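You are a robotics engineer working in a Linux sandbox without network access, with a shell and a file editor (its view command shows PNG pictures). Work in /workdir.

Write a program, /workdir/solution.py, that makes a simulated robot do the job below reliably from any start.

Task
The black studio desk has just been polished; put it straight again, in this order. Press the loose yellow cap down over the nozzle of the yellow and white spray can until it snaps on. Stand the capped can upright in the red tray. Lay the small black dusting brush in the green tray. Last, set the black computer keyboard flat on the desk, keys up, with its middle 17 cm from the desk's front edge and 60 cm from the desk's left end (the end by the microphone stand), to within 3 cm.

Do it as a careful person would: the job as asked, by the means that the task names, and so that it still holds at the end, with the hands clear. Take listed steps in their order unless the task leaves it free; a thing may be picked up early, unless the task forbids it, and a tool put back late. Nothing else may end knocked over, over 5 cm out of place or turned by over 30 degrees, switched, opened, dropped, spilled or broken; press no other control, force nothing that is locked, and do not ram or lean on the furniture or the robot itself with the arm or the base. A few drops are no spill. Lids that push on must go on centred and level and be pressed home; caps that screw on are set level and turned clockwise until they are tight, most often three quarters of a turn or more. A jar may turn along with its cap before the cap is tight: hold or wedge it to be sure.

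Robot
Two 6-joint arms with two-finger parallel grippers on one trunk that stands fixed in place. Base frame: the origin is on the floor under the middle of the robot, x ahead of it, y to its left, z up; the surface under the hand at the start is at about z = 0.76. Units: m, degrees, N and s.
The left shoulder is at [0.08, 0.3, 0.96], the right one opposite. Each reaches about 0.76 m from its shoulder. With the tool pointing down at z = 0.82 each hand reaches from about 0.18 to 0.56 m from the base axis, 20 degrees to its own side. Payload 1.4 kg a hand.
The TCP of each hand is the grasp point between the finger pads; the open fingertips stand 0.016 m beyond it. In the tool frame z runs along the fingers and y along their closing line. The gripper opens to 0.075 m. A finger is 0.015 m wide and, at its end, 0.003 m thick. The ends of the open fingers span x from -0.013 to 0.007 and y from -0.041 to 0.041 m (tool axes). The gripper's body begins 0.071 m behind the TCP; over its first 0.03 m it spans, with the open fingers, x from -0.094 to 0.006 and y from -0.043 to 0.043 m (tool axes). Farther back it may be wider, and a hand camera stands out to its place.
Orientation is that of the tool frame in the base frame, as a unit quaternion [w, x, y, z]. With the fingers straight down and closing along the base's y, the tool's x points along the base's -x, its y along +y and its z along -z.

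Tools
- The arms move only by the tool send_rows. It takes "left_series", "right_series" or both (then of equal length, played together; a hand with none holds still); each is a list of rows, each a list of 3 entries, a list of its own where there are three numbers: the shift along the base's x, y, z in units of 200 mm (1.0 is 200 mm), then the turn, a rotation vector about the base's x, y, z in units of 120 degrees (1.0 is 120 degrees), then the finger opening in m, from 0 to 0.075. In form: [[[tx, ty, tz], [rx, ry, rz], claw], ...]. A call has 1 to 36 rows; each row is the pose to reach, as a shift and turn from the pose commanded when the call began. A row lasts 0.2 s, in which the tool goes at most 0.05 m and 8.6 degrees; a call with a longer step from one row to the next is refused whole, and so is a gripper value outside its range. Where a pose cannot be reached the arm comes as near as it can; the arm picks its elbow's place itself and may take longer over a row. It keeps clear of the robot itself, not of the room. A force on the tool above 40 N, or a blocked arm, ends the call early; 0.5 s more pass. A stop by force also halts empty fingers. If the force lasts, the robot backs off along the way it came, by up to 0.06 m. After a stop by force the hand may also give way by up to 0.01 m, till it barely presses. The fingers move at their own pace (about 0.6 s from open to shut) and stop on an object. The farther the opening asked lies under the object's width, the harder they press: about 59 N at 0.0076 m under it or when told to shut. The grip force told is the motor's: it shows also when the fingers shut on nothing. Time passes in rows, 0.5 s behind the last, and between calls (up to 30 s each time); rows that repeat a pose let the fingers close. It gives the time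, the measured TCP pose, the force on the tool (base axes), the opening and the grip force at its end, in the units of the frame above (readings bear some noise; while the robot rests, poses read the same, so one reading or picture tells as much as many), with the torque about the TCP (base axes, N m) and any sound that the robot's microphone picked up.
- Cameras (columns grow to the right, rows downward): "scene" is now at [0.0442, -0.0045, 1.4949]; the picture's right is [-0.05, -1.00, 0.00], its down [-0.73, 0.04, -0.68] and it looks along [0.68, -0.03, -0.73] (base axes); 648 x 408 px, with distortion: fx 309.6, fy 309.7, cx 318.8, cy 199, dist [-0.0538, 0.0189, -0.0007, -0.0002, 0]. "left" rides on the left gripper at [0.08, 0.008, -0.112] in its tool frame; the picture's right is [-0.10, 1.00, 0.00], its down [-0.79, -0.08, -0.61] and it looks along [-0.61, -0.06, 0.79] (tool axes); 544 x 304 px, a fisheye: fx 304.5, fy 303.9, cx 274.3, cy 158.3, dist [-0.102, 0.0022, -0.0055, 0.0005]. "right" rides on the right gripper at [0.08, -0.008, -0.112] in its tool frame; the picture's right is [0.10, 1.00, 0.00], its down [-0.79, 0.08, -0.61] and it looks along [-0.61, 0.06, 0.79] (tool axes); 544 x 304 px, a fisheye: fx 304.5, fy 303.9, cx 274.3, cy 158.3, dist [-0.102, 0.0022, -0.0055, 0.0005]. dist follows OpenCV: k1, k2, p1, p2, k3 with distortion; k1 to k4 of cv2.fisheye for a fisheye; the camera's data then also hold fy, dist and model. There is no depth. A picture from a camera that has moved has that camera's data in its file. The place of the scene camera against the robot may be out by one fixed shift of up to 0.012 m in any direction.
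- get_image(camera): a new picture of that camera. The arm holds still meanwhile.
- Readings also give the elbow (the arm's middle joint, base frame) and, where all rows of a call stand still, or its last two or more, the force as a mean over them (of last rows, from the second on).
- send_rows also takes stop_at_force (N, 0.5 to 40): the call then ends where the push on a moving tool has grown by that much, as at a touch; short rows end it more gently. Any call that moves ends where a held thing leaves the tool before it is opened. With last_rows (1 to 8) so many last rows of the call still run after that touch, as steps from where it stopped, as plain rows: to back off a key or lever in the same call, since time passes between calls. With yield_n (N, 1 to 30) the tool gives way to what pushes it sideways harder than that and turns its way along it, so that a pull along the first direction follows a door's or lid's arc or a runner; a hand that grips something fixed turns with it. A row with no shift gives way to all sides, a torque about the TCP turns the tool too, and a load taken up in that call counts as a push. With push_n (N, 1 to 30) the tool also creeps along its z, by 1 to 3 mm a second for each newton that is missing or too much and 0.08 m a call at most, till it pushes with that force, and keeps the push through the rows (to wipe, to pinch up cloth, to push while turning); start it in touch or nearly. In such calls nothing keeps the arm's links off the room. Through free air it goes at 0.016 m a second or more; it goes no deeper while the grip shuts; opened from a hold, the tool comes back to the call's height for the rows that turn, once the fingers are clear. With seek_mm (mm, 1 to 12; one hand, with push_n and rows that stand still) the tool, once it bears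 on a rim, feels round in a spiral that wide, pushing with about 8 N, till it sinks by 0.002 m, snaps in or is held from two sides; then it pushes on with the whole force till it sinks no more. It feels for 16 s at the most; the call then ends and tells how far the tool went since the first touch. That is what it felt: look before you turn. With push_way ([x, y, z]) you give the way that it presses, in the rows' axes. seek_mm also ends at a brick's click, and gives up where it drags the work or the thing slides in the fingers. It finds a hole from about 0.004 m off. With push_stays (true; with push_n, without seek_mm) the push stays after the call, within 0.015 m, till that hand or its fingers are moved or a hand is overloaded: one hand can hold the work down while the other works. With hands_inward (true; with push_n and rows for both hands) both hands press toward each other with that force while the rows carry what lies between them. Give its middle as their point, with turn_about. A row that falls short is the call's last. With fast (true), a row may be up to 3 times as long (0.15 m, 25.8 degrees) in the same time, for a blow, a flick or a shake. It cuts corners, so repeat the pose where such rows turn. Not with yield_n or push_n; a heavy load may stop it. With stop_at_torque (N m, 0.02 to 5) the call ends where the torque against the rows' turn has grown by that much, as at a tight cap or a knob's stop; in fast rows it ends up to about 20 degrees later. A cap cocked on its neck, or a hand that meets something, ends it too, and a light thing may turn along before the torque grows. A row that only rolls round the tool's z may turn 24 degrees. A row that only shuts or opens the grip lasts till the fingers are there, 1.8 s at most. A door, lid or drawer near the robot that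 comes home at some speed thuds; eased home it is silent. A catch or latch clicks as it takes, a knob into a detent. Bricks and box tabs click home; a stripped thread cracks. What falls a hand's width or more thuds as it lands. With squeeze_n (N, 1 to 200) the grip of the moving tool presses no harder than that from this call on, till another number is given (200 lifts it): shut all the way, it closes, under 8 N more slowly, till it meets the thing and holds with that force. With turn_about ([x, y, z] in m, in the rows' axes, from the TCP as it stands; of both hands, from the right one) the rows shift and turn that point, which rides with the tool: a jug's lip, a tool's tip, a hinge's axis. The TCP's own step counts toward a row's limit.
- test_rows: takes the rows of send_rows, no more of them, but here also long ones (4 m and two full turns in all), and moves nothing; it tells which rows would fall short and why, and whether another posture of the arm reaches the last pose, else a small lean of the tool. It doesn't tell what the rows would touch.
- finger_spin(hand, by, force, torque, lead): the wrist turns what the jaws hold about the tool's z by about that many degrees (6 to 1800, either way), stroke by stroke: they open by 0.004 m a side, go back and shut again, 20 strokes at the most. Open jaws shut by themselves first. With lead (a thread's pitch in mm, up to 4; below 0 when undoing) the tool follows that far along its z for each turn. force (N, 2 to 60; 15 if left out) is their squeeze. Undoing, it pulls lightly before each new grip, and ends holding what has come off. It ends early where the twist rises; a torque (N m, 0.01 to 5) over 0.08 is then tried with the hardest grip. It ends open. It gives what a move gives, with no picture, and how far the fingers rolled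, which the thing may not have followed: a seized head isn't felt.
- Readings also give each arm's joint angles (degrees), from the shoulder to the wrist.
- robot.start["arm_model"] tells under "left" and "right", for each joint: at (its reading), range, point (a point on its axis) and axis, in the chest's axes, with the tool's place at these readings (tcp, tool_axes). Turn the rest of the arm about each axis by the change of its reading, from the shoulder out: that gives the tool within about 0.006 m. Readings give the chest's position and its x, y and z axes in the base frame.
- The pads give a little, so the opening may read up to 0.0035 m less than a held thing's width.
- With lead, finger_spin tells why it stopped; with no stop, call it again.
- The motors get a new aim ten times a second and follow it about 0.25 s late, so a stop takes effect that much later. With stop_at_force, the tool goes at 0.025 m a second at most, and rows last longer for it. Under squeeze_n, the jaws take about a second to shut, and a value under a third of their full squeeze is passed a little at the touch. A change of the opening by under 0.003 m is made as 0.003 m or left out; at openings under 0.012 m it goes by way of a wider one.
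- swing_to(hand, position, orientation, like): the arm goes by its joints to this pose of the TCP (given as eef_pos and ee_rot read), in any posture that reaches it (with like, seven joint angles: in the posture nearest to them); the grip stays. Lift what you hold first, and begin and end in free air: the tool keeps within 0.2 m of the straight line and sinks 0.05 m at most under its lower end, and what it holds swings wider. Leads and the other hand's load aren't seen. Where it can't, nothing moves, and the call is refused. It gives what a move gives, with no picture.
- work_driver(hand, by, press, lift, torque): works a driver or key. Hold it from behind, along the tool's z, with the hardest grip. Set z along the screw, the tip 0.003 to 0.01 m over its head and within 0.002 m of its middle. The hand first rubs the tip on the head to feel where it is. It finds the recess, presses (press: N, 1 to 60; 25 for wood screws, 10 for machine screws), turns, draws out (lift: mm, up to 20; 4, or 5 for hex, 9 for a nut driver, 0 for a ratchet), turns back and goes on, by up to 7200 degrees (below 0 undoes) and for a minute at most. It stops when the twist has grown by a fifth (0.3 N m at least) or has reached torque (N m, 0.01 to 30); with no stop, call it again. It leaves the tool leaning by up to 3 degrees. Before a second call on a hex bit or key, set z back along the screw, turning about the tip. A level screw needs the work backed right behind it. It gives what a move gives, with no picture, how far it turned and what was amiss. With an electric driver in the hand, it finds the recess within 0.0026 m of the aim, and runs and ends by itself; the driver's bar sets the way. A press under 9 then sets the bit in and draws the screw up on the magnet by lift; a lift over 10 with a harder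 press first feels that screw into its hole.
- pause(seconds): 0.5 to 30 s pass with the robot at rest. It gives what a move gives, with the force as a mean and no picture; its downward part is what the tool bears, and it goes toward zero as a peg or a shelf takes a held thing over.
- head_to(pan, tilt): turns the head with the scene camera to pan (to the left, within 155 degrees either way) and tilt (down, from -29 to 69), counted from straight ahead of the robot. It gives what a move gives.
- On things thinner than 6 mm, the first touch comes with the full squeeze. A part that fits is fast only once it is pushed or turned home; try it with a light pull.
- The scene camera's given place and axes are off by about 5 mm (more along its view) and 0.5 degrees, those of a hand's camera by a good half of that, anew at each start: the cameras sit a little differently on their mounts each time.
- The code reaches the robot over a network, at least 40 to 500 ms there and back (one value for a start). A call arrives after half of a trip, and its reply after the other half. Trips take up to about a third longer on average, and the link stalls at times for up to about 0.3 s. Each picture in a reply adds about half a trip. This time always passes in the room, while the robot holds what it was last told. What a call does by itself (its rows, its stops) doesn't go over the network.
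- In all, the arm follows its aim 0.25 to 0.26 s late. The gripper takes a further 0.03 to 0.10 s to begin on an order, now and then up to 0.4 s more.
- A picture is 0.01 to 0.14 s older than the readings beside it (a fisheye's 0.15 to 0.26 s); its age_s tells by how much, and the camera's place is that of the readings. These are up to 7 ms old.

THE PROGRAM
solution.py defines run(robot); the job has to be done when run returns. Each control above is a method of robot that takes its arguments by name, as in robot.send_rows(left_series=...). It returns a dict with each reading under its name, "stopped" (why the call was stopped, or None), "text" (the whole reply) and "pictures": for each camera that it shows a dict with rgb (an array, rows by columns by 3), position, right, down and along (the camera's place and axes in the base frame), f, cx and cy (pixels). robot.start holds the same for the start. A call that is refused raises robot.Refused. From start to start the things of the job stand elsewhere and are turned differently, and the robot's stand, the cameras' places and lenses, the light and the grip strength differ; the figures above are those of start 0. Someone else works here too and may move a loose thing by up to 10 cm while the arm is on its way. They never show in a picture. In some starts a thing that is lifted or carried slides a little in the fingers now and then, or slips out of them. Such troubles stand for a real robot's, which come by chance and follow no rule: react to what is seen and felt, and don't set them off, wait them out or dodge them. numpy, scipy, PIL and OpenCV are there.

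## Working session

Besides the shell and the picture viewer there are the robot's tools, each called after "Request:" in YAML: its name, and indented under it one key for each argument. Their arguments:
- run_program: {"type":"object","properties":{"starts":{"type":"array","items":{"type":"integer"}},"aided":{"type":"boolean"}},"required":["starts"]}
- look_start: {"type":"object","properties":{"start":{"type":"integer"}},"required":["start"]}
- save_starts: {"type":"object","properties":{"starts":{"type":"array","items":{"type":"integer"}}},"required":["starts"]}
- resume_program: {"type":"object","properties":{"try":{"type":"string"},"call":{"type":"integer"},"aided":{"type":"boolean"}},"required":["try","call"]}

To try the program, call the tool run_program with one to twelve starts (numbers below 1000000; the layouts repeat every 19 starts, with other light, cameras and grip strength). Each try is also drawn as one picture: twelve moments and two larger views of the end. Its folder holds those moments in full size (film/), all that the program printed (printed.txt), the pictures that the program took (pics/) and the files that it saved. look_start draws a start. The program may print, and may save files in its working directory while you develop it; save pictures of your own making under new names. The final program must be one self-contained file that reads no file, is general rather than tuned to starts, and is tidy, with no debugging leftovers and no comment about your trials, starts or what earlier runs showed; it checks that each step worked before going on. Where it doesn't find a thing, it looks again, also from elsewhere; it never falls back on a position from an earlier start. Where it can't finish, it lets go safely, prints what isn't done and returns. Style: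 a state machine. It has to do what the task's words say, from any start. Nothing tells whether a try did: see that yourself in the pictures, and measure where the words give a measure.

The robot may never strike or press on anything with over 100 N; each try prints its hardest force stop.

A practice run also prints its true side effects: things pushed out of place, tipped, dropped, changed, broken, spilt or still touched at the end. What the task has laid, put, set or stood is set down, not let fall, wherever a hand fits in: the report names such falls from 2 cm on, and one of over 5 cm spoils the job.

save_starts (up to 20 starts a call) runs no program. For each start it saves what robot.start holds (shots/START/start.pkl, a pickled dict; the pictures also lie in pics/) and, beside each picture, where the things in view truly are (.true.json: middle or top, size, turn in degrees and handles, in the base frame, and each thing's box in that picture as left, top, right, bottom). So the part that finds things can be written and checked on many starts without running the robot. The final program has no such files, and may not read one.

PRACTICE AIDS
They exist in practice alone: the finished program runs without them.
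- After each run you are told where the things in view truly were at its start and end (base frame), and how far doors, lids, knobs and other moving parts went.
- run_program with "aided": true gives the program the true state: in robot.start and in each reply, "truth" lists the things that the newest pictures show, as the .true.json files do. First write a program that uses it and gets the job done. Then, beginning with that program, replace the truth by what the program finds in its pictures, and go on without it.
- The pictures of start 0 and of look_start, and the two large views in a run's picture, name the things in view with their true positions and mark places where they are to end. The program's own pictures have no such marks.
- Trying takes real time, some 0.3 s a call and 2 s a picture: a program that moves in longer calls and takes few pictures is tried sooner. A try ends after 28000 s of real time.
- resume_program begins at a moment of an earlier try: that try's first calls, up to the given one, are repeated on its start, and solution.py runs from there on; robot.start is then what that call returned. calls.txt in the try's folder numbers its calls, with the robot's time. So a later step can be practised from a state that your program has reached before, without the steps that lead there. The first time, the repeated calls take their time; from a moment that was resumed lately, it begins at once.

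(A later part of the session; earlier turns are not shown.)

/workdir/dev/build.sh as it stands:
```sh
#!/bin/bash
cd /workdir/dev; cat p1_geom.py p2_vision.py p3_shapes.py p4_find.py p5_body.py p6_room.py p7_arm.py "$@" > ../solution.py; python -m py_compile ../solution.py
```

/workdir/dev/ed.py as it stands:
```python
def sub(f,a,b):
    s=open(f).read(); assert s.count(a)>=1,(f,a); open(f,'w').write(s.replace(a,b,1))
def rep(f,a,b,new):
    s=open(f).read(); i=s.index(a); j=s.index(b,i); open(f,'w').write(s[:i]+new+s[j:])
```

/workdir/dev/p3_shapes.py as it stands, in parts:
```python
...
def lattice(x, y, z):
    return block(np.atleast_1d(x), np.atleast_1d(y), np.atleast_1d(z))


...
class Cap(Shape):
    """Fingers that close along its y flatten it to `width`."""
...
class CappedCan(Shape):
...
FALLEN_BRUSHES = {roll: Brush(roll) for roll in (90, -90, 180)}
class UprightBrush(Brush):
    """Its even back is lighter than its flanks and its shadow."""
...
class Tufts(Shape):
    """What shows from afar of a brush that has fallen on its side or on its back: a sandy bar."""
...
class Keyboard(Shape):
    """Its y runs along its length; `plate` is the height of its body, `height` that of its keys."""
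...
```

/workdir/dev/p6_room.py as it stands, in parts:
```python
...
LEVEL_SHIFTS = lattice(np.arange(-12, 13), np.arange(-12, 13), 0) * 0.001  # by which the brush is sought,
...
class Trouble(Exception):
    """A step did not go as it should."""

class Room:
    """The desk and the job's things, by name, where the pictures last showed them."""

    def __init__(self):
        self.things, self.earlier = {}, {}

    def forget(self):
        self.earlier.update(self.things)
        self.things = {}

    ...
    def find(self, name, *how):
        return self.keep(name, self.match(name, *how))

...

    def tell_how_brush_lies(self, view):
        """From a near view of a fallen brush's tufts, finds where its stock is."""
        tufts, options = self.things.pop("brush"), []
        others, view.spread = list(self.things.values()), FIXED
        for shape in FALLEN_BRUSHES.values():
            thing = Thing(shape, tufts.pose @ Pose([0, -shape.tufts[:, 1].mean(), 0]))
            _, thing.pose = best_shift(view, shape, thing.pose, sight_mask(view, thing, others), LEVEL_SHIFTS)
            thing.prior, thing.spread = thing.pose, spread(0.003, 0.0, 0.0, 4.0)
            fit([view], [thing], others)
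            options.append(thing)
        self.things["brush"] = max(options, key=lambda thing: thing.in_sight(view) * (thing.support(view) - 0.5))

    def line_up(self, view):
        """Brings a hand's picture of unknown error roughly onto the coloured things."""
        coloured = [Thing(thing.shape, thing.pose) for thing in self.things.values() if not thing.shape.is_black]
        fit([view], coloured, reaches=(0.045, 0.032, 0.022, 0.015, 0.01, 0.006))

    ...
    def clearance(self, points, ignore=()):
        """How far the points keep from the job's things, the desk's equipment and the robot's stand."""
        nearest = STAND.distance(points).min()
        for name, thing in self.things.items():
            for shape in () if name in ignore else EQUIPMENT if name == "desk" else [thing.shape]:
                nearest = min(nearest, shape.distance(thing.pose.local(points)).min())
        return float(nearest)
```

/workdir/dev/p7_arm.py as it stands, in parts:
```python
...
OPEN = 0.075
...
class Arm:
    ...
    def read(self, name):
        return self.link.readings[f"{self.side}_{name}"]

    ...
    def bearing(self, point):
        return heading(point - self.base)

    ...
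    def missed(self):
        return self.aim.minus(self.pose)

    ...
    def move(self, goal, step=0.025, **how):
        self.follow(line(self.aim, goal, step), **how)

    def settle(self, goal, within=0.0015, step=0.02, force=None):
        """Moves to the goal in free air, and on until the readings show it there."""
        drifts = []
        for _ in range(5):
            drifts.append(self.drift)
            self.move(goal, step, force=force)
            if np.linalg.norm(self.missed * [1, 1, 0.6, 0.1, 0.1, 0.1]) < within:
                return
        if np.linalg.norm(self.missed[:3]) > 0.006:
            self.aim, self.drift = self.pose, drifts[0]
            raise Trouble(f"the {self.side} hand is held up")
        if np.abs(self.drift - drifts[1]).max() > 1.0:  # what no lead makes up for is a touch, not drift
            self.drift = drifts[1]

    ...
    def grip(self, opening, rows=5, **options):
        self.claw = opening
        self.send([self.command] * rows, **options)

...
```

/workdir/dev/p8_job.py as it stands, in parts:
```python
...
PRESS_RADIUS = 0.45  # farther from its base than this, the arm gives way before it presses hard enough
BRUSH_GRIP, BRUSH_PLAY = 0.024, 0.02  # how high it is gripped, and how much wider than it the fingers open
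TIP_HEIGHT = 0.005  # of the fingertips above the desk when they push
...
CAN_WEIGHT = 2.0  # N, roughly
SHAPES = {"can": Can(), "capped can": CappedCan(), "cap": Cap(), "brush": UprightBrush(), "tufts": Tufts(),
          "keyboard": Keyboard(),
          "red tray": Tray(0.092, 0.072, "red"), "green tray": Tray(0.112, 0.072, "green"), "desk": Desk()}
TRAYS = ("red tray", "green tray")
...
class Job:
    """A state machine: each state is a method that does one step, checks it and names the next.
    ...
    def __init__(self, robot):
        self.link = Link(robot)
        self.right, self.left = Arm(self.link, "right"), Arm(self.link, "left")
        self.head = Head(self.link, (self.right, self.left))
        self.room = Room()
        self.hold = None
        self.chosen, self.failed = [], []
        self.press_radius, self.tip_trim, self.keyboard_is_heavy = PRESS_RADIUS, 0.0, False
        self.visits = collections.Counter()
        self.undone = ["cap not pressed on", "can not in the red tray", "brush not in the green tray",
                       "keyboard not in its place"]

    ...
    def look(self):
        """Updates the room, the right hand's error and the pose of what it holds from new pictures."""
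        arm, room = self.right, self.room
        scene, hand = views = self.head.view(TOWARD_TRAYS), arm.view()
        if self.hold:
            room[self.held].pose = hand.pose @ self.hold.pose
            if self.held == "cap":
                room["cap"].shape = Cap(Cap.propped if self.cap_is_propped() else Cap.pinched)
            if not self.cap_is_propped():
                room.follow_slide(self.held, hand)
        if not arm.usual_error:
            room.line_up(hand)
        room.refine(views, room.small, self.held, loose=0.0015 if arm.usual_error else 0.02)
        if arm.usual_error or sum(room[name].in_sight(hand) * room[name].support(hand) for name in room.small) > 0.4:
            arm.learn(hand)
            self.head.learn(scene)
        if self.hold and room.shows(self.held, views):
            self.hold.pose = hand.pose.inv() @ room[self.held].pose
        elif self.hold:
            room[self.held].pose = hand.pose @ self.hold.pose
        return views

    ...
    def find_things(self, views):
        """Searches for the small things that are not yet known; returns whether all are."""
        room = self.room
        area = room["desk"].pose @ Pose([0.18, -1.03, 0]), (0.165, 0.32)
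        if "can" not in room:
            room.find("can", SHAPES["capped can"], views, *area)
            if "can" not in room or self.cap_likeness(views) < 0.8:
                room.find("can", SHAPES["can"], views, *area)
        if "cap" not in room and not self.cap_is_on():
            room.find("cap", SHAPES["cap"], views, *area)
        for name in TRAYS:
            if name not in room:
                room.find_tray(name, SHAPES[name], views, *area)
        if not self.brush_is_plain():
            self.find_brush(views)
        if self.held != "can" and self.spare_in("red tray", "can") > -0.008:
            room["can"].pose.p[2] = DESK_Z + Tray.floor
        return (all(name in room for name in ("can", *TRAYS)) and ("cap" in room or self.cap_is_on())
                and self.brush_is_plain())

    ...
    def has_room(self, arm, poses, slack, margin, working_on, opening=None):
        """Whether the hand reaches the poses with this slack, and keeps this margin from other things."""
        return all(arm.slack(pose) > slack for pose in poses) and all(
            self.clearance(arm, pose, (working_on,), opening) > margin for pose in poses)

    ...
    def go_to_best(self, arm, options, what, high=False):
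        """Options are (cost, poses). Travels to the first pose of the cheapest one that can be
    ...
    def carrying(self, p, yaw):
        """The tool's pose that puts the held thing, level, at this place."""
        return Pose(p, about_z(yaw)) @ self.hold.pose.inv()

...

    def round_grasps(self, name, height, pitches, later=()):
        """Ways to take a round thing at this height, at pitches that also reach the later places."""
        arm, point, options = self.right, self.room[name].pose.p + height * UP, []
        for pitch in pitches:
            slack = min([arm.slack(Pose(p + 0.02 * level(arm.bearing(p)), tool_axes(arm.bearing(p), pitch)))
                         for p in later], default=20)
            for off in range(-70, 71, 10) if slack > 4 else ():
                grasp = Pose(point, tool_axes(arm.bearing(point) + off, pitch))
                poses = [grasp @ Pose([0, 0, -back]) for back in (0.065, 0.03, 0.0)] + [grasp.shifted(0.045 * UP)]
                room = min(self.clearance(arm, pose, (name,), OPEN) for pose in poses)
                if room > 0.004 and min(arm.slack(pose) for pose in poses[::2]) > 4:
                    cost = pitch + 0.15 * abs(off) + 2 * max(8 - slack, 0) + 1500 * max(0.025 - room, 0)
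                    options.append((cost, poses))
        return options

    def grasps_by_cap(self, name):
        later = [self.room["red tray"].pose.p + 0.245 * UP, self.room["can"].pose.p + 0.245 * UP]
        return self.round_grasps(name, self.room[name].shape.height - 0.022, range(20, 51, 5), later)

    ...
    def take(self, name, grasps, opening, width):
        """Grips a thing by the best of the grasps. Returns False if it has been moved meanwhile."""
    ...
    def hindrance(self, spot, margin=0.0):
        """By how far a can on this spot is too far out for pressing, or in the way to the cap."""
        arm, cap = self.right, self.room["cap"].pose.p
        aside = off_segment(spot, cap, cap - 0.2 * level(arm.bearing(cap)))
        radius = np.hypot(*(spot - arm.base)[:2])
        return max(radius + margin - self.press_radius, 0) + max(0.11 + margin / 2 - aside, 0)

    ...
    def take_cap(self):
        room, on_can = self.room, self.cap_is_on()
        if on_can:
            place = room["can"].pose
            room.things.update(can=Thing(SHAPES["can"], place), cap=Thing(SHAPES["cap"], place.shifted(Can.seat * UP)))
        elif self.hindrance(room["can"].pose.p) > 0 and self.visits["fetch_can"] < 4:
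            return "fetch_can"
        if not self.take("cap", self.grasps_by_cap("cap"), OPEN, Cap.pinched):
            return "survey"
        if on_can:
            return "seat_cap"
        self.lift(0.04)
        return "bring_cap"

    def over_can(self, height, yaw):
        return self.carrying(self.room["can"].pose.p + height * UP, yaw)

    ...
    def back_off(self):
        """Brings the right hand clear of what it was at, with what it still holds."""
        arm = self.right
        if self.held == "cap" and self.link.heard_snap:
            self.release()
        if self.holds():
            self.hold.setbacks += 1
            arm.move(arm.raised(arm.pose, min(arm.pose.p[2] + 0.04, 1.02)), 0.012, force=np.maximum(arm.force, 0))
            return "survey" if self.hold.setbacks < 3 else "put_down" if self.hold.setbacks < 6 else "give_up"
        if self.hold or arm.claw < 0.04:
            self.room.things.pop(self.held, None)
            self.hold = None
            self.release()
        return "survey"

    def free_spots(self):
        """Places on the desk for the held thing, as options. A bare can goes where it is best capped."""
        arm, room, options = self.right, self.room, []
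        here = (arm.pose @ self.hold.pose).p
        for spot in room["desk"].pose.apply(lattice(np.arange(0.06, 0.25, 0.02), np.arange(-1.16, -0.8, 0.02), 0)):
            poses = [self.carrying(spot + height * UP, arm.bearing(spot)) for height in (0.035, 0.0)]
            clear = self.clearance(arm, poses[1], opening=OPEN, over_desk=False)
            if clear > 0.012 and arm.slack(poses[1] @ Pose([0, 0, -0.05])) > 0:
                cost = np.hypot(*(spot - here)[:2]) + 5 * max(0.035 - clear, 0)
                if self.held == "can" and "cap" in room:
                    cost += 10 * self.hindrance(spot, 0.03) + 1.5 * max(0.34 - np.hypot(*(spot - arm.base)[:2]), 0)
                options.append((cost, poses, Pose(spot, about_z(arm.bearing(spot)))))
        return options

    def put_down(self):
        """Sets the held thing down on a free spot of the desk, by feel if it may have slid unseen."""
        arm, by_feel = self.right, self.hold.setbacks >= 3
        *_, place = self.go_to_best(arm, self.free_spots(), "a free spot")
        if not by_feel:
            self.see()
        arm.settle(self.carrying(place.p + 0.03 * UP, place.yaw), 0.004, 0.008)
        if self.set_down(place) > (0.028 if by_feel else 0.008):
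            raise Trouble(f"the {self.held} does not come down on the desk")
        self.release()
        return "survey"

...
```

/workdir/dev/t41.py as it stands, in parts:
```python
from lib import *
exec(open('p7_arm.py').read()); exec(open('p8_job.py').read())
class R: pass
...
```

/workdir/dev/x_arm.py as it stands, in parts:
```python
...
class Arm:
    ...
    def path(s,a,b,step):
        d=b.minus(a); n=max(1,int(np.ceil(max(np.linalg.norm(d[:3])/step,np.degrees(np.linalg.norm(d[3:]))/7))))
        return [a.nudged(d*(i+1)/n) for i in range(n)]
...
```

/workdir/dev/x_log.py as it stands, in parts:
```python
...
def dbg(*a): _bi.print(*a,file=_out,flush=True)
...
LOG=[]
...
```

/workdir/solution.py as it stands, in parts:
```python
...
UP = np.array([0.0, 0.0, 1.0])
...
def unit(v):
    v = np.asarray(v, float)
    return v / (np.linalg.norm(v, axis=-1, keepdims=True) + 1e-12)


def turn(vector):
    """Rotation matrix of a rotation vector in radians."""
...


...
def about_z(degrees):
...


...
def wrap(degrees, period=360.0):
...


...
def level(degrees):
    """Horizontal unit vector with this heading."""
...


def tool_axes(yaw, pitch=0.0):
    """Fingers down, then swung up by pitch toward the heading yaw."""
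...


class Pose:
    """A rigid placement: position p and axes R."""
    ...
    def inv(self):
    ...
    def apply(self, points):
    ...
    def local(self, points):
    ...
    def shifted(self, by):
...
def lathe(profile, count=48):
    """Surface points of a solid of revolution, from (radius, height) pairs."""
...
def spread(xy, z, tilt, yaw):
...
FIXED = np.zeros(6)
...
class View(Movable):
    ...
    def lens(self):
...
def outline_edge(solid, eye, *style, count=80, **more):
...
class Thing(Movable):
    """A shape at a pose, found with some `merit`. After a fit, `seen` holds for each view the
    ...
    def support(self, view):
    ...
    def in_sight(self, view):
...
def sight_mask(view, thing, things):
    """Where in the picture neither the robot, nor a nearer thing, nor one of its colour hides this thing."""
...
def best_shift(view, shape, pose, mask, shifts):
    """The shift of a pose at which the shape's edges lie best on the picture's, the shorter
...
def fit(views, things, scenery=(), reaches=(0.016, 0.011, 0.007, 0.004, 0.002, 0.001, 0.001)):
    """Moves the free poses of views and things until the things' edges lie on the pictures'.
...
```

```bash
cd /workdir/dev && cat p3_shapes.py; cat x_cap.py; cat t91.py; cat rp_lib.py
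```

```text
# ---------------------------------------------------------------- the things' shapes

def lattice(x, y, z):
    return block(np.atleast_1d(x), np.atleast_1d(y), np.atleast_1d(z))


class Mark:
    """Places on a thing where a layer reads `full` when the thing is there and `none` when it
    is not; with `across`, the layer's fall over that vector at each place."""

    def __init__(self, layer, none, full, points, across=None):
        self.layer, self.none, self.full = layer, none, full
        self.points = points if across is None else points - np.array(across) / 2
        self.against = None if across is None else points + np.array(across) / 2


class Shape:
    """A convex solid whose origin is the middle of its underside. It is searched for by its
    marks, in steps of `step` m and `yaw_step` degrees, and found where the likeness reaches
    `sure`; a round shape is turned to face the eye along its x. Its edges then fix its pose,
    and confirm it if the share `enough` of them lies on edges of the picture."""
    is_round, is_black = False, False
    step, yaw_step, sure, enough = 0.003, 10.0, 0.8, 0.6
    play = spread(0.005, 0.005, 4.0, 4.0)  # how far it may move in the fingers between two looks, in the tool's axes
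    marks = ()

    def __init__(self, solid):
        self.solid = solid
        self.parts = [solid]
        self.skin = solid[::3] if self.is_round else skin(solid, max(0.012, np.ptp(solid) / 10))
        self.low, self.high = solid.min(0), solid.max(0)
        self.reach = np.hypot(*solid[:, :2].T).max()

    def marks_from(self, eye):
        return self.marks

    def distance(self, points):
        """How far points, in the shape's own frame, lie outside it."""
        beyond = np.maximum(self.low - points, points - self.high)
        if self.is_round:
            beyond = np.c_[np.hypot(*points[:, :2].T) - self.reach, beyond[:, 2]]
        return np.linalg.norm(np.maximum(beyond, 0), axis=1) + np.minimum(beyond.max(1), 0)


def sides(x, y, z):
    """Points on the four sides of a rectangle, as (points, outward direction) pairs."""
    along = lambda half: np.linspace(-0.8, 0.8, int(np.clip(half / 0.005, 3, 10))) * half
    return ([(lattice(s * x, along(y), z), np.array([s, 0.0, 0.0])) for s in (-1, 1)]
            + [(lattice(along(x), s * y, z), np.array([0.0, s, 0.0])) for s in (-1, 1)])


def rectangle_edges(x, y, z, corner, *style, **more):
    edges = []
    for s in (-1, 1):
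        edges.append(line_edge((s * x, corner - y, z), (s * x, y - corner, z), (s, 0, 0), *style, **more))
        edges.append(line_edge((corner - x, s * y, z), (x - corner, s * y, z), (0, s, 0), *style, **more))
    return edges


def yellow_outline(solid, eye):
    """The cap's outline, less its top where that is seen so flatly that it shines white."""
    outline, top = outline_edge(solid, eye, "yellow", 12), solid[:, 2].max()
    grazing = eye[2] - top < 0.55 * np.hypot(*eye[:2])
    return outline.only(outline.points[:, 2] < top - 0.006) if grazing else outline


class Cap(Shape):
    """Fingers that close along its y flatten it to `width`."""
    is_round = True
    radius, top_radius, height, corner = 0.0279, 0.0275, 0.0517, 0.0036
    pinched, propped = 0.0522, 0.0565  # its width in the fingers: in free air, and over the can's collar

    def __init__(self, width=2 * radius):
        arc = np.radians([0, 30, 60, 90])
        rounding = np.c_[self.top_radius - self.corner * (1 - np.cos(arc)),
                         self.height - self.corner * (1 - np.sin(arc))]
        super().__init__(lathe([(self.radius, 0.0), *rounding]) * [1, width / 2 / self.radius, 1])
        r, h = self.radius, self.height
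        rim = np.array([[0, r, h / 2], [0, -r, h / 2], [0, r, h / 4], [0, -r, h / 4], [r, 0, 0], [-r, 0, h]])
        self.marks = [Mark("yellowish", 45, 85, lathe([(0.017, h / 2)], 8)),
                      Mark("yellowish", 10, 50, rim, 0.5 * rim * [1, 1, 0])]

    def edges(self, eye):
        return [yellow_outline(self.solid, eye)]


class Can(Shape):
    is_round = True
    radius, foot, band, shoulder, seat, height = 0.0278, 0.0024, 0.1543, 0.1609, 0.1645, 0.195

    def __init__(self):
        self.body = lathe([(self.radius, self.foot), (self.radius, self.shoulder)])
        super().__init__(np.vstack([self.body, lathe([(0.023, 0.172), (0.016, 0.184), (0.008, self.height)])]))
        flanks = lattice(0, (-self.radius, self.radius), (0.08, 0.11, 0.14))
        front = np.array([self.radius * level(a) for a in (-35, 0, 35)])
        self.marks = [Mark("pale", 0, 30, flanks, 0.6 * flanks * [0, 1, 0]),
                      Mark("pale", 85, 125, np.vstack([front + 0.11 * UP, front + 0.14 * UP])),
                      Mark("yellowish", 5, 35, front + 0.1485 * UP, -0.018 * UP)]

    def edges(self, eye):
        outline = outline_edge(self.body, eye, "pale", 10, count=120)
        return [outline.only(outline.points[:, 2] < self.shoulder - 0.002),
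                arc_edge(self.radius, self.band, eye, UP, "white", 20, weight=2.0)]


class CappedCan(Shape):
    is_round = True
    radius, height = Can.radius, Can.seat + Cap.height

    def __init__(self):
        self.can, self.top = Can(), Cap().solid + Can.seat * UP
        super().__init__(np.vstack([self.can.body, self.top]))
        self.marks = self.can.marks + [Mark("yellowish", 45, 85, lathe([(0.017, Can.seat + 0.024)], 8))]

    def edges(self, eye):
        cap = yellow_outline(self.top, eye)
        return self.can.edges(eye) + [cap.only(cap.points[:, 2] > Can.seat + 0.003)]


class Tray(Shape):
    """Its x runs along its length; length and width are the inner ones."""
    step = 0.004
    wall, height, floor = 0.0045, 0.0256, 0.003

    def __init__(self, length, width, colour):
        self.length, self.width, self.colour = length, width, colour
        x, y = length / 2 + self.wall, width / 2 + self.wall
        super().__init__(block((-x, x), (-y, y), (0, self.height)))
        self.parts = ([block((s * x, s * length / 2), (-y, y), (0, self.height)) for s in (-1, 1)]
                      + [block((-x, x), (s * y, s * width / 2), (0, self.height)) for s in (-1, 1)])
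        inside = np.vstack([points for points, _ in sides(x - 0.008, y - 0.008, 0.012)])
        rim = sides(x + 0.002, y + 0.002, 0.012)
        self.marks = [Mark(colour, 25, 55, inside),
                      Mark(colour, 10, 45, np.vstack([p for p, _ in rim]),
                           np.vstack([0.028 * out + 0 * p for p, out in rim]))]

    def edges(self, eye):
        """The outline, less the foot of the long walls, where a label may be."""
        outline = outline_edge(self.solid, eye, self.colour, 10)
        return [outline.only((outline.points[:, 2] > 0.002) | (np.abs(outline.points[:, 1]) < self.width / 2))]

    def spare(self, points):
        """How far points, in the tray's own frame, keep inside its walls."""
        return float((np.array([self.length, self.width]) / 2 - np.abs(points[:, :2])).min())


class Brush(Shape):
    """Its x runs along its length; `roll` is its turn about that from standing on its tufts."""
    is_black = True
    enough = 0.55
    near = 0.26  # from within this distance, the outline of its stock shows
    play = np.r_[0.003, 0.002, 0.003, np.radians([1.0, 3.0, 1.0])]

    def __init__(self, roll):
        ball = lathe([(0.005 * np.cos(a), 0.005 * np.sin(a)) for a in np.radians(np.arange(-90, 91, 22.5))], 16)
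        stock = np.vstack([corner + ball for corner in block((-0.045, 0.045), (-0.0087, 0.0087), (0.018, 0.029))])
        tufts = block((-0.045, 0.045), (-0.0094, 0.0094), (0.0005, 0.013))
        self.roll, rolled = roll, turn([np.radians(roll), 0, 0])
        _, self.width, self.height = np.abs(rolled @ [0.1, 0.028, 0.034])
        self.stock, self.tufts = ((part - 0.017 * UP) @ rolled.T + self.height / 2 * UP for part in (stock, tufts))
        super().__init__(block((-0.05, 0.05), (-self.width / 2, self.width / 2), (0, self.height)))

    def stock_outline(self, eye):
        return outline_edge(self.stock, eye, "any", 2.5, count=100, reach=0.003)

    def edges(self, eye):
        tufts = unhidden(outline_edge(self.tufts, eye, "sandy", 4, count=50, reach=0.004), self.stock, eye)
        stock = unhidden(self.stock_outline(eye), self.tufts, eye)
        return [tufts, stock] if np.linalg.norm(eye) < self.near else [tufts]


FALLEN_BRUSHES = {roll: Brush(roll) for roll in (90, -90, 180)}


class UprightBrush(Brush):
    """Its even back is lighter than its flanks and its shadow."""
    step, yaw_step, enough = 0.002, 4.0, 0.7
    back = (0.049, 0.013, 0.034)

    def __init__(self):
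        super().__init__(0)
        spine = lattice(np.linspace(-0.038, 0.038, 7), 0, self.height)
        self.marks = [Mark("colourful", 85, 60, spine[::3]), Mark("shade", 310, 290, spine[::3]),
                      Mark("rough", 3.0, 1.5, spine)]

    def marks_from(self, eye):
        marks = list(self.marks)
        for points, out in sides(*self.back):
            contrast = (4, 26) if eye @ out > 0.25 * eye[2] else (0, 8)
            parts = np.array_split(points, 2 if out[1] else 1)
            marks += [Mark("plain", *contrast, part, 0.006 * out) for part in parts]
        return marks

    def edges(self, eye):
        """From afar or from the side, its back; near by and end on, the outline of its stock,
        the shine along its end and the tufts below."""
        if np.linalg.norm(eye) > self.near or abs(eye[0]) < abs(eye[1]) + 0.06:
            from_above = eye[2] > 0.8 * np.hypot(*eye[:2])
            return rectangle_edges(*self.back, 0.004, "plain", 3, step=0.003, reach=0.004) if from_above else []
        end = np.array([np.sign(eye[0]), 1, 1])

        def piece(a, b, outward, *style):
            return line_edge(a * end, b * end, outward * end, *style, step=0.0007, reach=0.003)

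        edges = [self.stock_outline(eye),
                 piece((0.0488, -0.008, 0.0322), (0.0488, 0.008, 0.0322), (1, 0, -1), "shade", 4)]
        if eye[2] < 2.4 * (abs(eye[0]) - 0.045):
            edges.append(piece((0.045, -0.007, 0.0007), (0.045, 0.007, 0.0007), -UP, "warm", 2.5))
            edges += [piece((0.045, y, 0.002), (0.045, y, 0.006), (0, y, 0), "warm", 2.5) for y in (-0.0094, 0.0094)]
        return edges


class Tufts(Shape):
    """What shows from afar of a brush that has fallen on its side or on its back: a sandy bar."""
    is_black = True
    yaw_step, enough = 4.0, 0.3
    width, height = 0.015, 0.028

    def __init__(self):
        super().__init__(block((-0.045, 0.045), (-self.width / 2, self.width / 2), (0, self.height)))
        self.bar = block((-0.045, 0.045), (-self.width / 2, self.width / 2), (0.014, self.height))
        self.marks = [Mark("sandy", 9, 22, lattice(np.linspace(0.005, 0.035, 4) * end, 0.01 * side, 0.022),
                           (0, 0.02 * side, 0)) for end in (-1, 1) for side in (-1, 1)]
        self.marks += [Mark("sandy", 9, 22, lattice(0.05 * end, (-0.002, 0.002), 0.022), (0.026 * end, 0, 0))
                       for end in (-1, 1)]

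    def edges(self, eye):
        return [outline_edge(self.bar, eye, "sandy", 4, count=50)]


class Keyboard(Shape):
    """Its y runs along its length; `plate` is the height of its body, `height` that of its keys."""
    is_black = True
    step, yaw_step = 0.004, 2.0
    depth, length, plate, height = 0.142, 0.442, 0.016, 0.029

    def __init__(self):
        x, y = self.depth / 2, self.length / 2
        super().__init__(block((-x, x), (-y, y), (0, self.height)))
        keys = lattice((-0.04, 0, 0.04), np.linspace(-0.195, 0.195, 9), self.plate)
        beyond = [lattice((-0.03, 0, 0.03), end * (y + 0.025), self.plate) for end in (-1, 1)]
        self.marks = [Mark("busy", 2, 4.5, keys)] + [Mark("busy", 4.5, 2.5, points) for points in beyond]
        self.marks += [Mark("shade", -4, 10, points, 0.012 * out) for points, out in sides(x, y, self.plate)]

    def edges(self, eye):
        return rectangle_edges(self.depth / 2, self.length / 2, self.plate, 0.01, "shade", 4, step=0.008, reach=0.011)


class Desk(Shape):
    """Its origin is the top's front left corner: the top lies toward +x and -y."""
    is_black = True
    yaw_step, sure = 0.5, 0.7
    height = 0.0

    def __init__(self):
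        super().__init__(block((0, 0.4), (-1.3, 0), (-0.02, 0)))
        self.parts = []
        end = lattice(np.linspace(0.02, 0.2, 10), 0, 0)
        self.marks = [Mark("shade", 0, 15, lattice(0, np.linspace(-1.2, -0.1, 30), 0), (-0.008, 0, 0)),
                      Mark("shade", 0, -25, end, (0, 0.016, 0)),
                      Mark("shade", 305, 280, lattice((0.05, 0.1, 0.15, 0.2), (-0.02, -0.04, -0.07, -0.1), 0))]

    def edges(self, eye):
        return [line_edge((0, -1.3, 0), (0, -0.05, 0), (-1, 0, 0), "shade", 6, step=0.015),
                line_edge((0.01, 0, 0), (0.22, 0, 0), (0, -1, 0), "shade", 12, step=0.008)]


Cap.enough=0.25
_tc=Job.take_cap
def _take(self):
    self.visits['fetch_can']=4
    n=self.n=getattr(self,'n',0)+1; self.visits['take_cap']=0
    if n>6: return 'finish'
    arm,room=self.right,self.room
    rng=self.rng=getattr(self,'rng',None) or np.random.default_rng(int(arm.base[1]*-1e6+room['can'].pose.p[1]*-1e4))
    g=self.round_grasps('cap',0.03,(45,50))
    want=getattr(self,'want',None)
    if want is not None: g=[(c+abs(wrap(heading(-p[2].R[:,0])-want,180)),p) for c,p in g]
    if not self.take('cap',g,OPEN,Cap.pinched): return 'survey'
    arm.move(arm.aim.shifted(0.05*UP),0.012); self.look()
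    opts=[]
    for spot in room['desk'].pose.apply(lattice(np.arange(0.09,0.16,0.03),np.arange(-1.14,-0.85,0.03),0)):
        for off in range(-90,91,30):
            q=Pose(spot+0.034*UP,tool_axes(arm.bearing(spot)+off,-30))
            ps=[q.shifted(0.05*UP),q,q@Pose([0,0,-0.05])]
            if min(arm.slack(p) for p in ps)>3 and self.clearance(arm,q,opening=OPEN,over_desk=False)>0.03: opts.append((rng.random()+0.006*abs(off),ps))
    _,ps=self.go_to_best(arm,opts,'spot')
    arm.settle(ps[1],0.004); self.want=heading(-ps[1].R[:,0])
    self.hold=None; room.things.pop('cap'); arm.grip(OPEN,5); arm.move(ps[2]); arm.move(ps[2].shifted(0.04*UP))
    dbg('TUMBLED',n,self.want)
    return 'survey'
Job.take_cap=_take
from rp_lib import *
R=Run(sys.argv[1]); name=sys.argv[2]; ims=[]
for i in map(int,sys.argv[3:]):
    st=R.state(i); T=things_of(st); c=T[name].pose.p+0.026*UP
    for v in R.views(st):
        u=v.project(c); im=v.rgb.astype(np.uint8)
        h=int(0.055*v.K[0,0]/np.linalg.norm(c-v.lens.p)); x0,y0=int(u[0])-h,int(u[1])-h
        pad=cv2.copyMakeBorder(im,400,400,400,400,cv2.BORDER_CONSTANT)
        if not(-300<x0<900 and -300<y0<600): continue
        ims.append(cv2.resize(pad[y0+400:y0+400+2*h,x0+400:x0+400+2*h],(220,220),interpolation=cv2.INTER_CUBIC))
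sheet(ims,4)
from lib import *
SH={'Can':Can(),'CappedCan':CappedCan(),'Cap':Cap(),'Brush':UprightBrush(),'UprightBrush':UprightBrush(),'Tufts':Tufts(),'Brush90':Brush(90),'Brush-90':Brush(-90),'Brush180':Brush(180),'Keyboard':Keyboard(),'Desk':Desk()}
def things_of(st):
    return {n:Thing(SH[k] if k!='Tray' else Tray(0.092,0.072,'red') if n[0]=='r' else Tray(0.112,0.072,'green'),Pose(p,R)) for n,(k,p,R) in st[3].items()}
class Run:
    def __init__(s,run):
        s.d=glob.glob(f'/workdir/runs/{run}*')[0]; s.L=pickle.load(open(s.d+'/log.pkl','rb')); s.S=pickle.load(open(s.d+'/state.pkl','rb'))
    def state(s,i): return [x for x in s.S if x[0]==i][0]
    def reading(s,i): return next(r for t,r in s.L[i::-1] if 'left_eef_pos' in r)
    def view(s,i):
        (c,p),=s.L[i][1]['pictures'].items(); st=s.L[0][1]
        v=View(p,Pose() if c=='scene' else tool_of(st,c).inv()@lens_pose(st['pictures'][c])); v.name=c; v.reading=s.reading(i); return v
    def views(s,st):
        idx=[k for k in range(1,st[0]+1) if s.L[k][0]=='get_image'][-len(st[2]):]
        vs=[s.view(k) for k in idx]
        for v,(p,R) in zip(vs,st[2]): v.pose=Pose(p,R); mask_robot(v,s.L)
        return vs
def sheet(ims,cols,path='/workdir/pics/a.png'):
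    h=max(i.shape[0] for i in ims); w=max(i.shape[1] for i in ims); n=len(ims)
    out=np.zeros((h*((n+cols-1)//cols),w*cols,3),np.uint8)
    for k,i in enumerate(ims): out[k//cols*h:k//cols*h+i.shape[0],k%cols*w:k%cols*w+i.shape[1]]=i
    cv2.imwrite(path,out[...,::-1])
```

```bash
cd /workdir/dev && ls /workdir/runs | tail -20; cat x_dbg.py x_log.py | head -90; cat p1_geom.py | sed -n 1,110p; python t91.py 039_start84 cap 90 95 98 102
```

```text
037_start1
037_start14
037_start2
038_start1
038_start12
038_start14
039_start77
039_start78
039_start79
039_start80
039_start81
039_start82
039_start83
039_start84
039_start85
039_start86
039_start87
039_start88
040_start0
040_start9
_look=Job.look
STATE=[]
def _dump(self,views,tag):
    STATE.append((len(LOG)-1,tag,[(v.pose.p,v.pose.R) for v in views],{n:(type(t.shape).__name__+(str(t.shape.roll) if type(t.shape) is Brush else ''),t.pose.p,t.pose.R) for n,t in self.room.things.items()}))
def _lk(self):
    views=_look(self); room=self.room; out=''
    for n in room.small:
        t=room[n]
        if max(t.in_sight(v) for v in views)<0.1 and n!=self.held: continue
        out+=f" {n[:3]}{'' if room.shows(n,views) else '!' if room.lacks(n,views) else '?'} {(t.pose.p*1000).round().astype(int)} {t.support(views[0]):.1f}/{t.support(views[1]):.1f}"+(f" tilt {t.pose.tilt:.1f}" if n==self.held else '')
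    dbg('   L',len(LOG)-1,'err',pr(self.right.error.minus(Pose())),out,'inhand '+str((self.hold.pose.p*1000).round(1)) if self.held else '')
    _dump(self,views,'look'); return views
Job.look=_lk
def _wrap(name):
    f=getattr(Job,name)
    def g(self):
        dbg('==',name,len(LOG),'t',self.link.readings['time_s']); r=f(self)
        if name=='survey':
            dbg('   S',{n:(*(t.pose.p[:2]*1000).round().astype(int).tolist(),round(t.pose.yaw)) for n,t in self.room.things.items()},'off',self.keyboard_off()[:2] if 'keyboard' in self.room else None,'spare %.4f %.4f'%(self.spare_in('red tray','can'),self.spare_in('green tray','brush')))
        return r
    setattr(Job,name,g)
for _n in 'survey fetch_can take_cap bring_cap seat_cap press_cap take_can lift_can stand_can take_brush lay_brush shift_keyboard back_off put_down finish give_up'.split(): _wrap(_n)
def run(robot):
    try: Job(robot).run()
    except Exception:
        dbg(_tb.format_exc()); raise
    finally:
        save(); _pk.dump(STATE,open('state.pkl','wb'))


import pickle as _pk, builtins as _bi, traceback as _tb
np.set_printoptions(precision=4, suppress=True, linewidth=200)
_out=open('log.txt','w')
def dbg(*a): _bi.print(*a,file=_out,flush=True)
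def print(*a): _bi.print(*a); dbg('!!',*a)
def pr(d): return np.r_[d[:3]*1000,np.degrees(d[3:])].round(1)
LOG=[]
_call=Link.call
def _logged(self,control,**kw):
    if not LOG: LOG.append(('start',self.robot.start))
    r=_call(self,control,**kw); LOG.append((control,r))
    if 'heard' in r['text'] or r.get('stopped'): dbg('   **',len(LOG)-1,r.get('stopped') or '',[l for l in r['text'].split('\n') if 'heard' in l])
    return r
Link.call=_logged
_follow=Arm.follow
MOVES=[]
def _f(self,poses,force=None,free=True):
    q0=self.joints
    try: return _follow(self,poses,force,free)
    finally:
        MOVES.append(dict(i=len(LOG)-1,side=self.side,free=free,n=len(poses),q0=q0,q=self.joints,lag=self.in_joints(self.command.minus(self.reading)),short=self.in_joints(self.missed),way=self.way,friction=self.friction,force=self.force,width=self.width))
        r=LOG[-1][1]
        extra=[l for l in r['text'].split('\n') if not l.startswith(('left_','right_','chest','head','time_s','stop')) and 'joints allow' not in l and 'heard' not in l]
        dbg(' ',len(LOG)-1,self.side[0],(self.pose.p*1000).round().astype(int),'miss',pr(self.missed),*(['F',self.force.round(1)] if self.force.any() else []),*(['ft',self.read('ft_force'),'lag',pr(np.r_[np.linalg.norm(self.command.minus(self.reading)[:3]),0,0,np.linalg.norm(self.command.minus(self.reading)[3:])])[[0,3]]] if np.linalg.norm(self.force)>3.5 else []),'w%.1f'%(self.width*1000),*extra)
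Arm.follow=_f
def save(): _pk.dump(LOG,open('log.pkl','wb')); _pk.dump(MOVES,open('moves.pkl','wb'))
"""Puts the studio desk straight: caps the spray can, stands it in the red tray, lays the brush in
the green tray, and pushes the keyboard to its place.

Things are found by searching the pictures for their shapes, and measured by fitting the shapes'
edges. The same fit corrects the cameras, and with them the right hand's true pose. The right hand
does the fine work by sight; the left one pushes the keyboard. `Job` is the state machine.
Units are metres, degrees and newtons unless said otherwise.
"""
import collections
import contextlib
import functools
import itertools

import cv2
import numpy as np
from scipy.spatial.transform import Rotation

DESK_Z = 0.76
UP = np.array([0.0, 0.0, 1.0])


# ---------------------------------------------------------------- geometry

def unit(v):
    v = np.asarray(v, float)
    return v / (np.linalg.norm(v, axis=-1, keepdims=True) + 1e-12)


def turn(vector):
    """Rotation matrix of a rotation vector in radians."""
    return cv2.Rodrigues(np.asarray(vector, float))[0]


def turn_vector(matrix):
    return Rotation.from_matrix(matrix).as_rotvec()


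def about_z(degrees):
    return turn(UP * np.radians(degrees))


def turn_onto(a, b):
    """Shortest rotation that takes direction a to direction b."""
    a, b = unit(a), unit(b)
    axis = np.cross(a, b)
    return turn(unit(axis) * np.arctan2(np.linalg.norm(axis), a @ b))


def wrap(degrees, period=360.0):
    return (degrees + period / 2) % period - period / 2


def heading(v):
    return float(np.degrees(np.arctan2(v[1], v[0])))


def off_segment(points, a, b):
    """How near the points come to the straight piece from a to b."""
    share = np.clip((np.atleast_2d(points) - a) @ (b - a) / ((b - a) @ (b - a)), 0, 1)
    return float(np.linalg.norm(points - a - share[:, None] * (b - a), axis=1).min())


def level(degrees):
    """Horizontal unit vector with this heading."""
    return about_z(degrees)[:, 0]


def tool_axes(yaw, pitch=0.0):
    """Fingers down, then swung up by pitch toward the heading yaw."""
    return about_z(yaw) @ turn([0.0, -np.radians(pitch), 0.0]) @ np.diag([-1.0, 1.0, -1.0])


class Pose:
    """A rigid placement: position p and axes R."""

    def __init__(self, p=(0, 0, 0), R=None):
        self.p = np.array(p, float)
        self.R = np.eye(3) if R is None else np.array(R, float)

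    def __matmul__(self, other):
        return Pose(self.p + self.R @ other.p, self.R @ other.R)

    def inv(self):
        return Pose(-self.R.T @ self.p, self.R.T)

    def apply(self, points):
        return np.asarray(points, float) @ self.R.T + self.p

    def local(self, points):
        return (np.asarray(points, float) - self.p) @ self.R

    def shifted(self, by):
        return Pose(self.p + by, self.R)

    def nudged(self, delta):
        """Shifted by delta[:3] and turned by delta[3:] about its own origin, in base axes."""
        return Pose(self.p + delta[:3], turn(delta[3:]) @ self.R)

    def minus(self, other):
        return np.r_[self.p - other.p, turn_vector(self.R @ other.R.T)]

    @property
    def yaw(self):
        return heading(self.R[:, 0])

    @property
    def tilt(self):
        return float(np.degrees(np.arccos(np.clip(self.R[2, 2], -1, 1))))
```

View /workdir/pics/a.png

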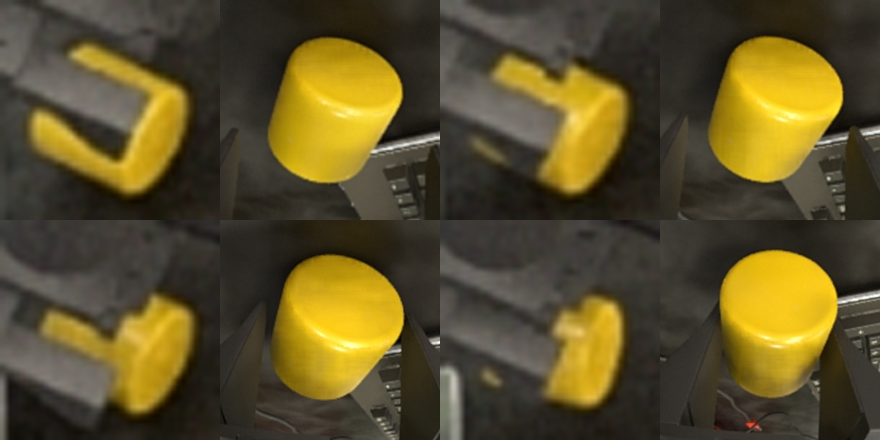

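```bash
cd /workdir/dev && cat ed.py && cat build.sh && cat > e_tmp.py <<'EOF'
from ed import *
sub('p3_shapes.py','''class Can(Shape):
    is_round = True
''','''class FallenCap(Shape):
    """The room that the cap takes while it is not known how it lies."""
    height = 2 * Cap.radius

    def __init__(self):
        super().__init__(lathe([(Cap.radius, 0.0), (Cap.radius, self.height)], 8))

    def edges(self, eye):
        return []


class TurnedCap(Shape):
    """The cap on its side, with its top toward +x (pitch 90), or on its head (pitch 180)."""

    def __init__(self, pitch):
        solid = (Cap().solid - Cap.height / 2 * UP) @ turn([0, np.radians(pitch), 0]).T
        self.is_round, self.height = pitch == 180, np.ptp(solid[:, 2])
        super().__init__(solid + self.height / 2 * UP)

    def edges(self, eye):
        return [outline_edge(self.solid, eye, "yellow", 12)]


CAP_ON_SIDE, CAP_ON_HEAD = TurnedCap(90), TurnedCap(180)


class Can(Shape):
    is_round = True
''')
rep('p6_room.py','    def tell_how_brush_lies','    def line_up','''    def pick_by_outline(self, name, view, guesses, turn_spread):
        """Fits each guess, a shape and a rough pose, to a near view, and takes the best for the thing."""
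        del self.things[name]
        others, view.spread, options = list(self.things.values()), FIXED, []
        for shape, pose in guesses:
            thing = Thing(shape, pose)
            _, thing.pose = best_shift(view, shape, pose, sight_mask(view, thing, others), LEVEL_SHIFTS)
            thing.prior, thing.spread = thing.pose, spread(0.003, 0.0, 0.0, 0.0 if shape.is_round else turn_spread)
            fit([view], [thing], others)
            options.append(thing)
        self.things[name] = max(options, key=lambda thing: thing.in_sight(view) * (thing.support(view) - 0.5))

    def tell_how_brush_lies(self, view):
        """From a near view of a fallen brush's tufts, finds where its stock is."""
        tufts = self["brush"].pose
        self.pick_by_outline("brush", view, [(shape, tufts @ Pose([0, -shape.tufts[:, 1].mean(), 0]))
                                             for shape in FALLEN_BRUSHES.values()], 4.0)

    def tell_how_cap_lies(self, view):
        """From a near view, finds whether a fallen cap stands or lies, and which way round."""
        place = self["cap"].pose
        lying = [(CAP_ON_SIDE, Pose(place.p, about_z(yaw))) for yaw in range(0, 180, 20)]
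        self.pick_by_outline("cap", view, [(Cap(), place), *lying], 10.0)
        cap = self["cap"]
        if cap.shape is CAP_ON_SIDE:
            near_end = cap.pose @ Pose(R=about_z(180 * (cap.pose.local(view.lens.p)[0] < 0)))
            face = near_end @ Pose([Cap.height / 2, 0, Cap.radius], turn([0, np.pi / 2, 0]))
            cap.pose = near_end @ Pose(R=about_z(180 * is_hollow(view, face)))
        elif is_hollow(view, cap.pose.shifted(Cap.height * UP)):
            cap.shape = CAP_ON_HEAD

''')
sub('p6_room.py','''class Room:
''','''def is_hollow(view, face):
    return False


class Room:
''')
sub('p8_job.py','''        self.hold = None
        self.chosen, self.failed = [], []
''','''        self.hold, self.cap_has_fallen = None, False
        self.chosen, self.failed = [], []
''')
sub('p8_job.py','''            if self.held == "cap":
                room["cap"].shape''','''            if self.held == "cap" and not self.cap_has_fallen:
                room["cap"].shape''')
sub('p8_job.py','''            room.find("cap", SHAPES["cap"], views, *area)
''','''            if room.find("cap", SHAPES["cap"], views, *area) and self.cap_has_fallen:
                room["cap"].shape = SHAPES["fallen cap"]
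''')
sub('p8_job.py','''SHAPES = {"can": Can(), "capped can": CappedCan(), "cap": Cap(), "brush": UprightBrush(), "tufts": Tufts(),
          "keyboard": Keyboard(),
''','''SHAPES = {"can": Can(), "capped can": CappedCan(), "cap": Cap(), "fallen cap": FallenCap(),
          "brush": UprightBrush(), "tufts": Tufts(), "keyboard": Keyboard(),
''')
sub('p8_job.py','''        if self.hold:
            return "bring_cap" if self.held == "cap" else "lay_brush"
''','''        if self.held == "cap":
            return "put_down" if self.cap_has_fallen else "bring_cap"
        if self.hold:
            return "lay_brush"
''')
rep('p8_job.py','    def round_grasps','    def grasps_by_cap','''    def grasp_at(self, name, point, yaw, pitch):
        """A list with the way to take a thing at this point from this direction; empty if there is none."""
        arm, grasp = self.right, Pose(point, tool_axes(yaw, pitch))
        poses = [grasp @ Pose([0, 0, -back]) for back in (0.065, 0.03, 0.0)] + [grasp.shifted(0.045 * UP)]
        room = min(self.clearance(arm, pose, (name,), OPEN) for pose in poses)
        if room > 0.004 and min(arm.slack(pose) for pose in poses[::2]) > 4:
            return [(0.15 * abs(wrap(yaw - arm.bearing(point))) + 1500 * max(0.025 - room, 0), poses)]
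        return []

    def round_grasps(self, name, height, pitches, later=()):
        """Ways to take a round thing at this height, at pitches that also reach the later places."""
        arm, point, options = self.right, self.room[name].pose.p + height * UP, []
        for pitch in pitches:
            slack = min([arm.slack(Pose(p + 0.02 * level(arm.bearing(p)), tool_axes(arm.bearing(p), pitch)))
                         for p in later], default=20)
            for off in range(-70, 71, 10) if slack > 4 else ():
                options += [(cost + pitch + 2 * max(8 - slack, 0), poses)
                            for cost, poses in self.grasp_at(name, point, arm.bearing(point) + off, pitch)]
        return options

''')
sub('p8_job.py','''            return "fetch_can"
        if not self.take("cap"''','''            return "fetch_can"
        elif self.cap_has_fallen:
            return "inspect_cap"
        if not self.take("cap"''')
sub('p8_job.py','''    def over_can(self, height, yaw):''','''    def inspect_cap(self):
        """Looks at a fallen cap from near by, and again till one of its ends faces the camera."""
        arm, room = self.right, self.room
        arm.grip(OPEN, 1)
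        for _ in range(3):
            cap = room["cap"]
            lying, options = cap.shape is CAP_ON_SIDE, []
            for off, pitch in itertools.product(range(-80, 81, 10), (10, 20, 30)):
                yaw = arm.bearing(cap.pose.p) + off
                pose = Pose(cap.pose.p + 0.03 * UP, tool_axes(yaw, pitch)) @ Pose([0, 0, -0.08])
                if self.has_room(arm, [pose], 4, 0.015, None):
                    cost = abs(wrap(yaw - cap.pose.yaw, 180)) - pitch if lying else 0.3 * abs(off) + abs(pitch - 20)
                    options.append((cost, [pose]))
            self.go_to_best(arm, options, "a look at the cap")
            cap.shape = SHAPES["fallen cap"]
            view = self.look()[-1]
            room.tell_how_cap_lies(view)
            cap = room["cap"]
            end_on = cap.shape.is_round or abs(unit(cap.pose.local(view.lens.p))[0]) > 0.55
            if end_on and cap.in_sight(view) > 0.6 and cap.support(view) > 0.8:
                self.cap_has_fallen = not isinstance(cap.shape, Cap)
                return "turn_cap" if self.cap_has_fallen else "take_cap"
        raise Trouble("it is not plain how the cap lies")

    def turn_cap(self):
        """Takes a toppled cap so that swinging the hand gives it about a quarter turn toward upright."""
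        arm, cap, grasps = self.right, self.room["cap"], []
        middle, (back, ahead) = cap.pose.p + cap.shape.height / 2 * UP, DESK_PITCHES
        if cap.shape is CAP_ON_SIDE:
            ways = [(cap.pose.yaw + 180, back), (cap.pose.yaw, ahead)]
        else:
            ways = itertools.product(arm.bearing(middle) + np.arange(-70, 71, 20), (back, ahead))
        for (yaw, last), swing in itertools.product(ways, range(50, ahead - back + 1, 5)):
            grasps += [(cost - swing, poses)
                       for cost, poses in self.grasp_at("cap", middle, yaw, last - np.sign(last) * swing)]
        if not self.take("cap", grasps, OPEN, Cap.pinched):
            return "survey"
        cap.shape, leans_ahead = SHAPES["fallen cap"], arm.pose.R[2, 0] < -0.15
        self.hold.pose = Pose(cap.shape.height / 2 * UP, tool_axes(0, back if leans_ahead else ahead)).inv()
        arm.move(arm.aim.shifted(0.045 * UP), 0.012)
        return "put_down"

    def over_can(self, height, yaw):''')
sub('p8_job.py','''BRUSH_GRIP, BRUSH_PLAY''','''DESK_PITCHES = (-35, 50)  # between which the hand keeps clear of the desk while it holds the cap there
BRUSH_GRIP, BRUSH_PLAY''')
sub('p8_job.py','''        if self.hold or arm.claw < 0.04:
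            self.room''','''        if self.hold or arm.claw < 0.04:
            self.cap_has_fallen |= not self.link.heard_snap
            self.room''')
rep('p8_job.py','    def free_spots','    def put_down','''    def free_spots(self):
        """Places on the desk for the held thing, as options. A bare can goes where it is best capped."""
        arm, room, options = self.right, self.room, []
        here = (arm.pose @ self.hold.pose).p
        spots = room["desk"].pose.apply(lattice(np.arange(0.06, 0.25, 0.02), np.arange(-1.16, -0.8, 0.02), 0))
        for spot, off in itertools.product(spots, (0, 55, -55) if self.held == "cap" else (0,)):
            place = Pose(spot, about_z(arm.bearing(spot) + off))
            poses = [self.carrying(spot + height * UP, place.yaw) for height in (0.035, 0.0)]
            clear = self.clearance(arm, poses[1], opening=OPEN, over_desk=False)
            if clear > 0.012 and min(arm.slack(poses[1] @ Pose([0, 0, -back])) for back in (0.05, 0.0)) > 0:
                cost = np.hypot(*(spot - here)[:2]) + 5 * max(0.035 - clear, 0)
                if self.held == "can" and "cap" in room:
                    cost += 10 * self.hindrance(spot, 0.03) + 1.5 * max(0.34 - np.hypot(*(spot - arm.base)[:2]), 0)
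                options.append((cost, poses, place))
        return options

''')
sub('p7_arm.py','''            if np.linalg.norm(self.missed * [1, 1, 0.6, 0.1, 0.1, 0.1]) < within:
                return
''','''            if np.linalg.norm(self.missed * [1, 1, 0.6, 0.1, 0.1, 0.1]) < within:
                return
            if self.missed[2] < -0.014:
                break
''')
EOF
python e_tmp.py
sed -i "s/'survey fetch_can take_cap /'survey fetch_can take_cap inspect_cap turn_cap /" x_dbg.py
sed -i "s/(str(t.shape.roll) if type(t.shape) is Brush else '')/(str(t.shape.roll) if type(t.shape) is Brush else str(t.shape.is_round) if type(t.shape) is TurnedCap else '')/" x_dbg.py
sed -i "s/^SH={/SH={'FallenCap':FallenCap(),'TurnedCapTrue':CAP_ON_HEAD,'TurnedCapFalse':CAP_ON_SIDE,/" rp_lib.py
cat > x_cap.py <<'EOF'


HOL=[]
_rng=np.random.default_rng(5)
def is_hollow(view, face):
    HOL.append((len(LOG)-1,view.pose.p,view.pose.R,face.p,face.R)); _pk.dump(HOL,open('hol.pkl','wb'))
    return True if face.R[2,2]>0.5 else bool(_rng.random()<0.5)
_thc=Room.tell_how_cap_lies
def _th(self,view):
    _thc(self,view); c=self['cap']; dbg('HOW',len(LOG)-1,type(c.shape).__name__,c.shape.is_round,(c.pose.p*1000).round(),round(c.pose.yaw),c.seen[view])
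Room.tell_how_cap_lies=_th
_tc=Job.take_cap
def _take(self):
    self.cap_has_fallen=True
    n=self.n=getattr(self,'n',0)+1
    for k in ('take_cap','inspect_cap','turn_cap','put_down'): self.visits[k]=0
    self.visits['fetch_can']=4
    if n>7: return 'finish'
    return _tc(self)
Job.take_cap=_take
EOF
./build.sh p8_job.py x_log.py x_dbg.py x_cap.py && python -c "import sys; sys.path.insert(0,'..'); import os; os.chdir('/tmp'); exec(open('/workdir/solution.py').read())"
```

```text
def sub(f,a,b):
    s=open(f).read(); assert s.count(a)>=1,(f,a); open(f,'w').write(s.replace(a,b,1))
def rep(f,a,b,new):
    s=open(f).read(); i=s.index(a); j=s.index(b,i); open(f,'w').write(s[:i]+new+s[j:])
#!/bin/bash
cd /workdir/dev; cat p1_geom.py p2_vision.py p3_shapes.py p4_find.py p5_body.py p6_room.py p7_arm.py "$@" > ../solution.py; python -m py_compile ../solution.pyTraceback (most recent call last):
  File "<string>", line 1, in <module>
    import sys; sys.path.insert(0,'..'); import os; os.chdir('/tmp'); exec(open('/workdir/solution.py').read())
                                                                      ~~~~^^^^^^^^^^^^^^^^^^^^^^^^^^^^^^^^^^^^^
  File "<string>", line 621, in <module>
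  File "<string>", line 615, in __init__
  File "<string>", line 541, in __init__
  File "<string>", line 122, in skin
ValueError: cannot reshape array of size 720 into shape (2,2,2,3)
```

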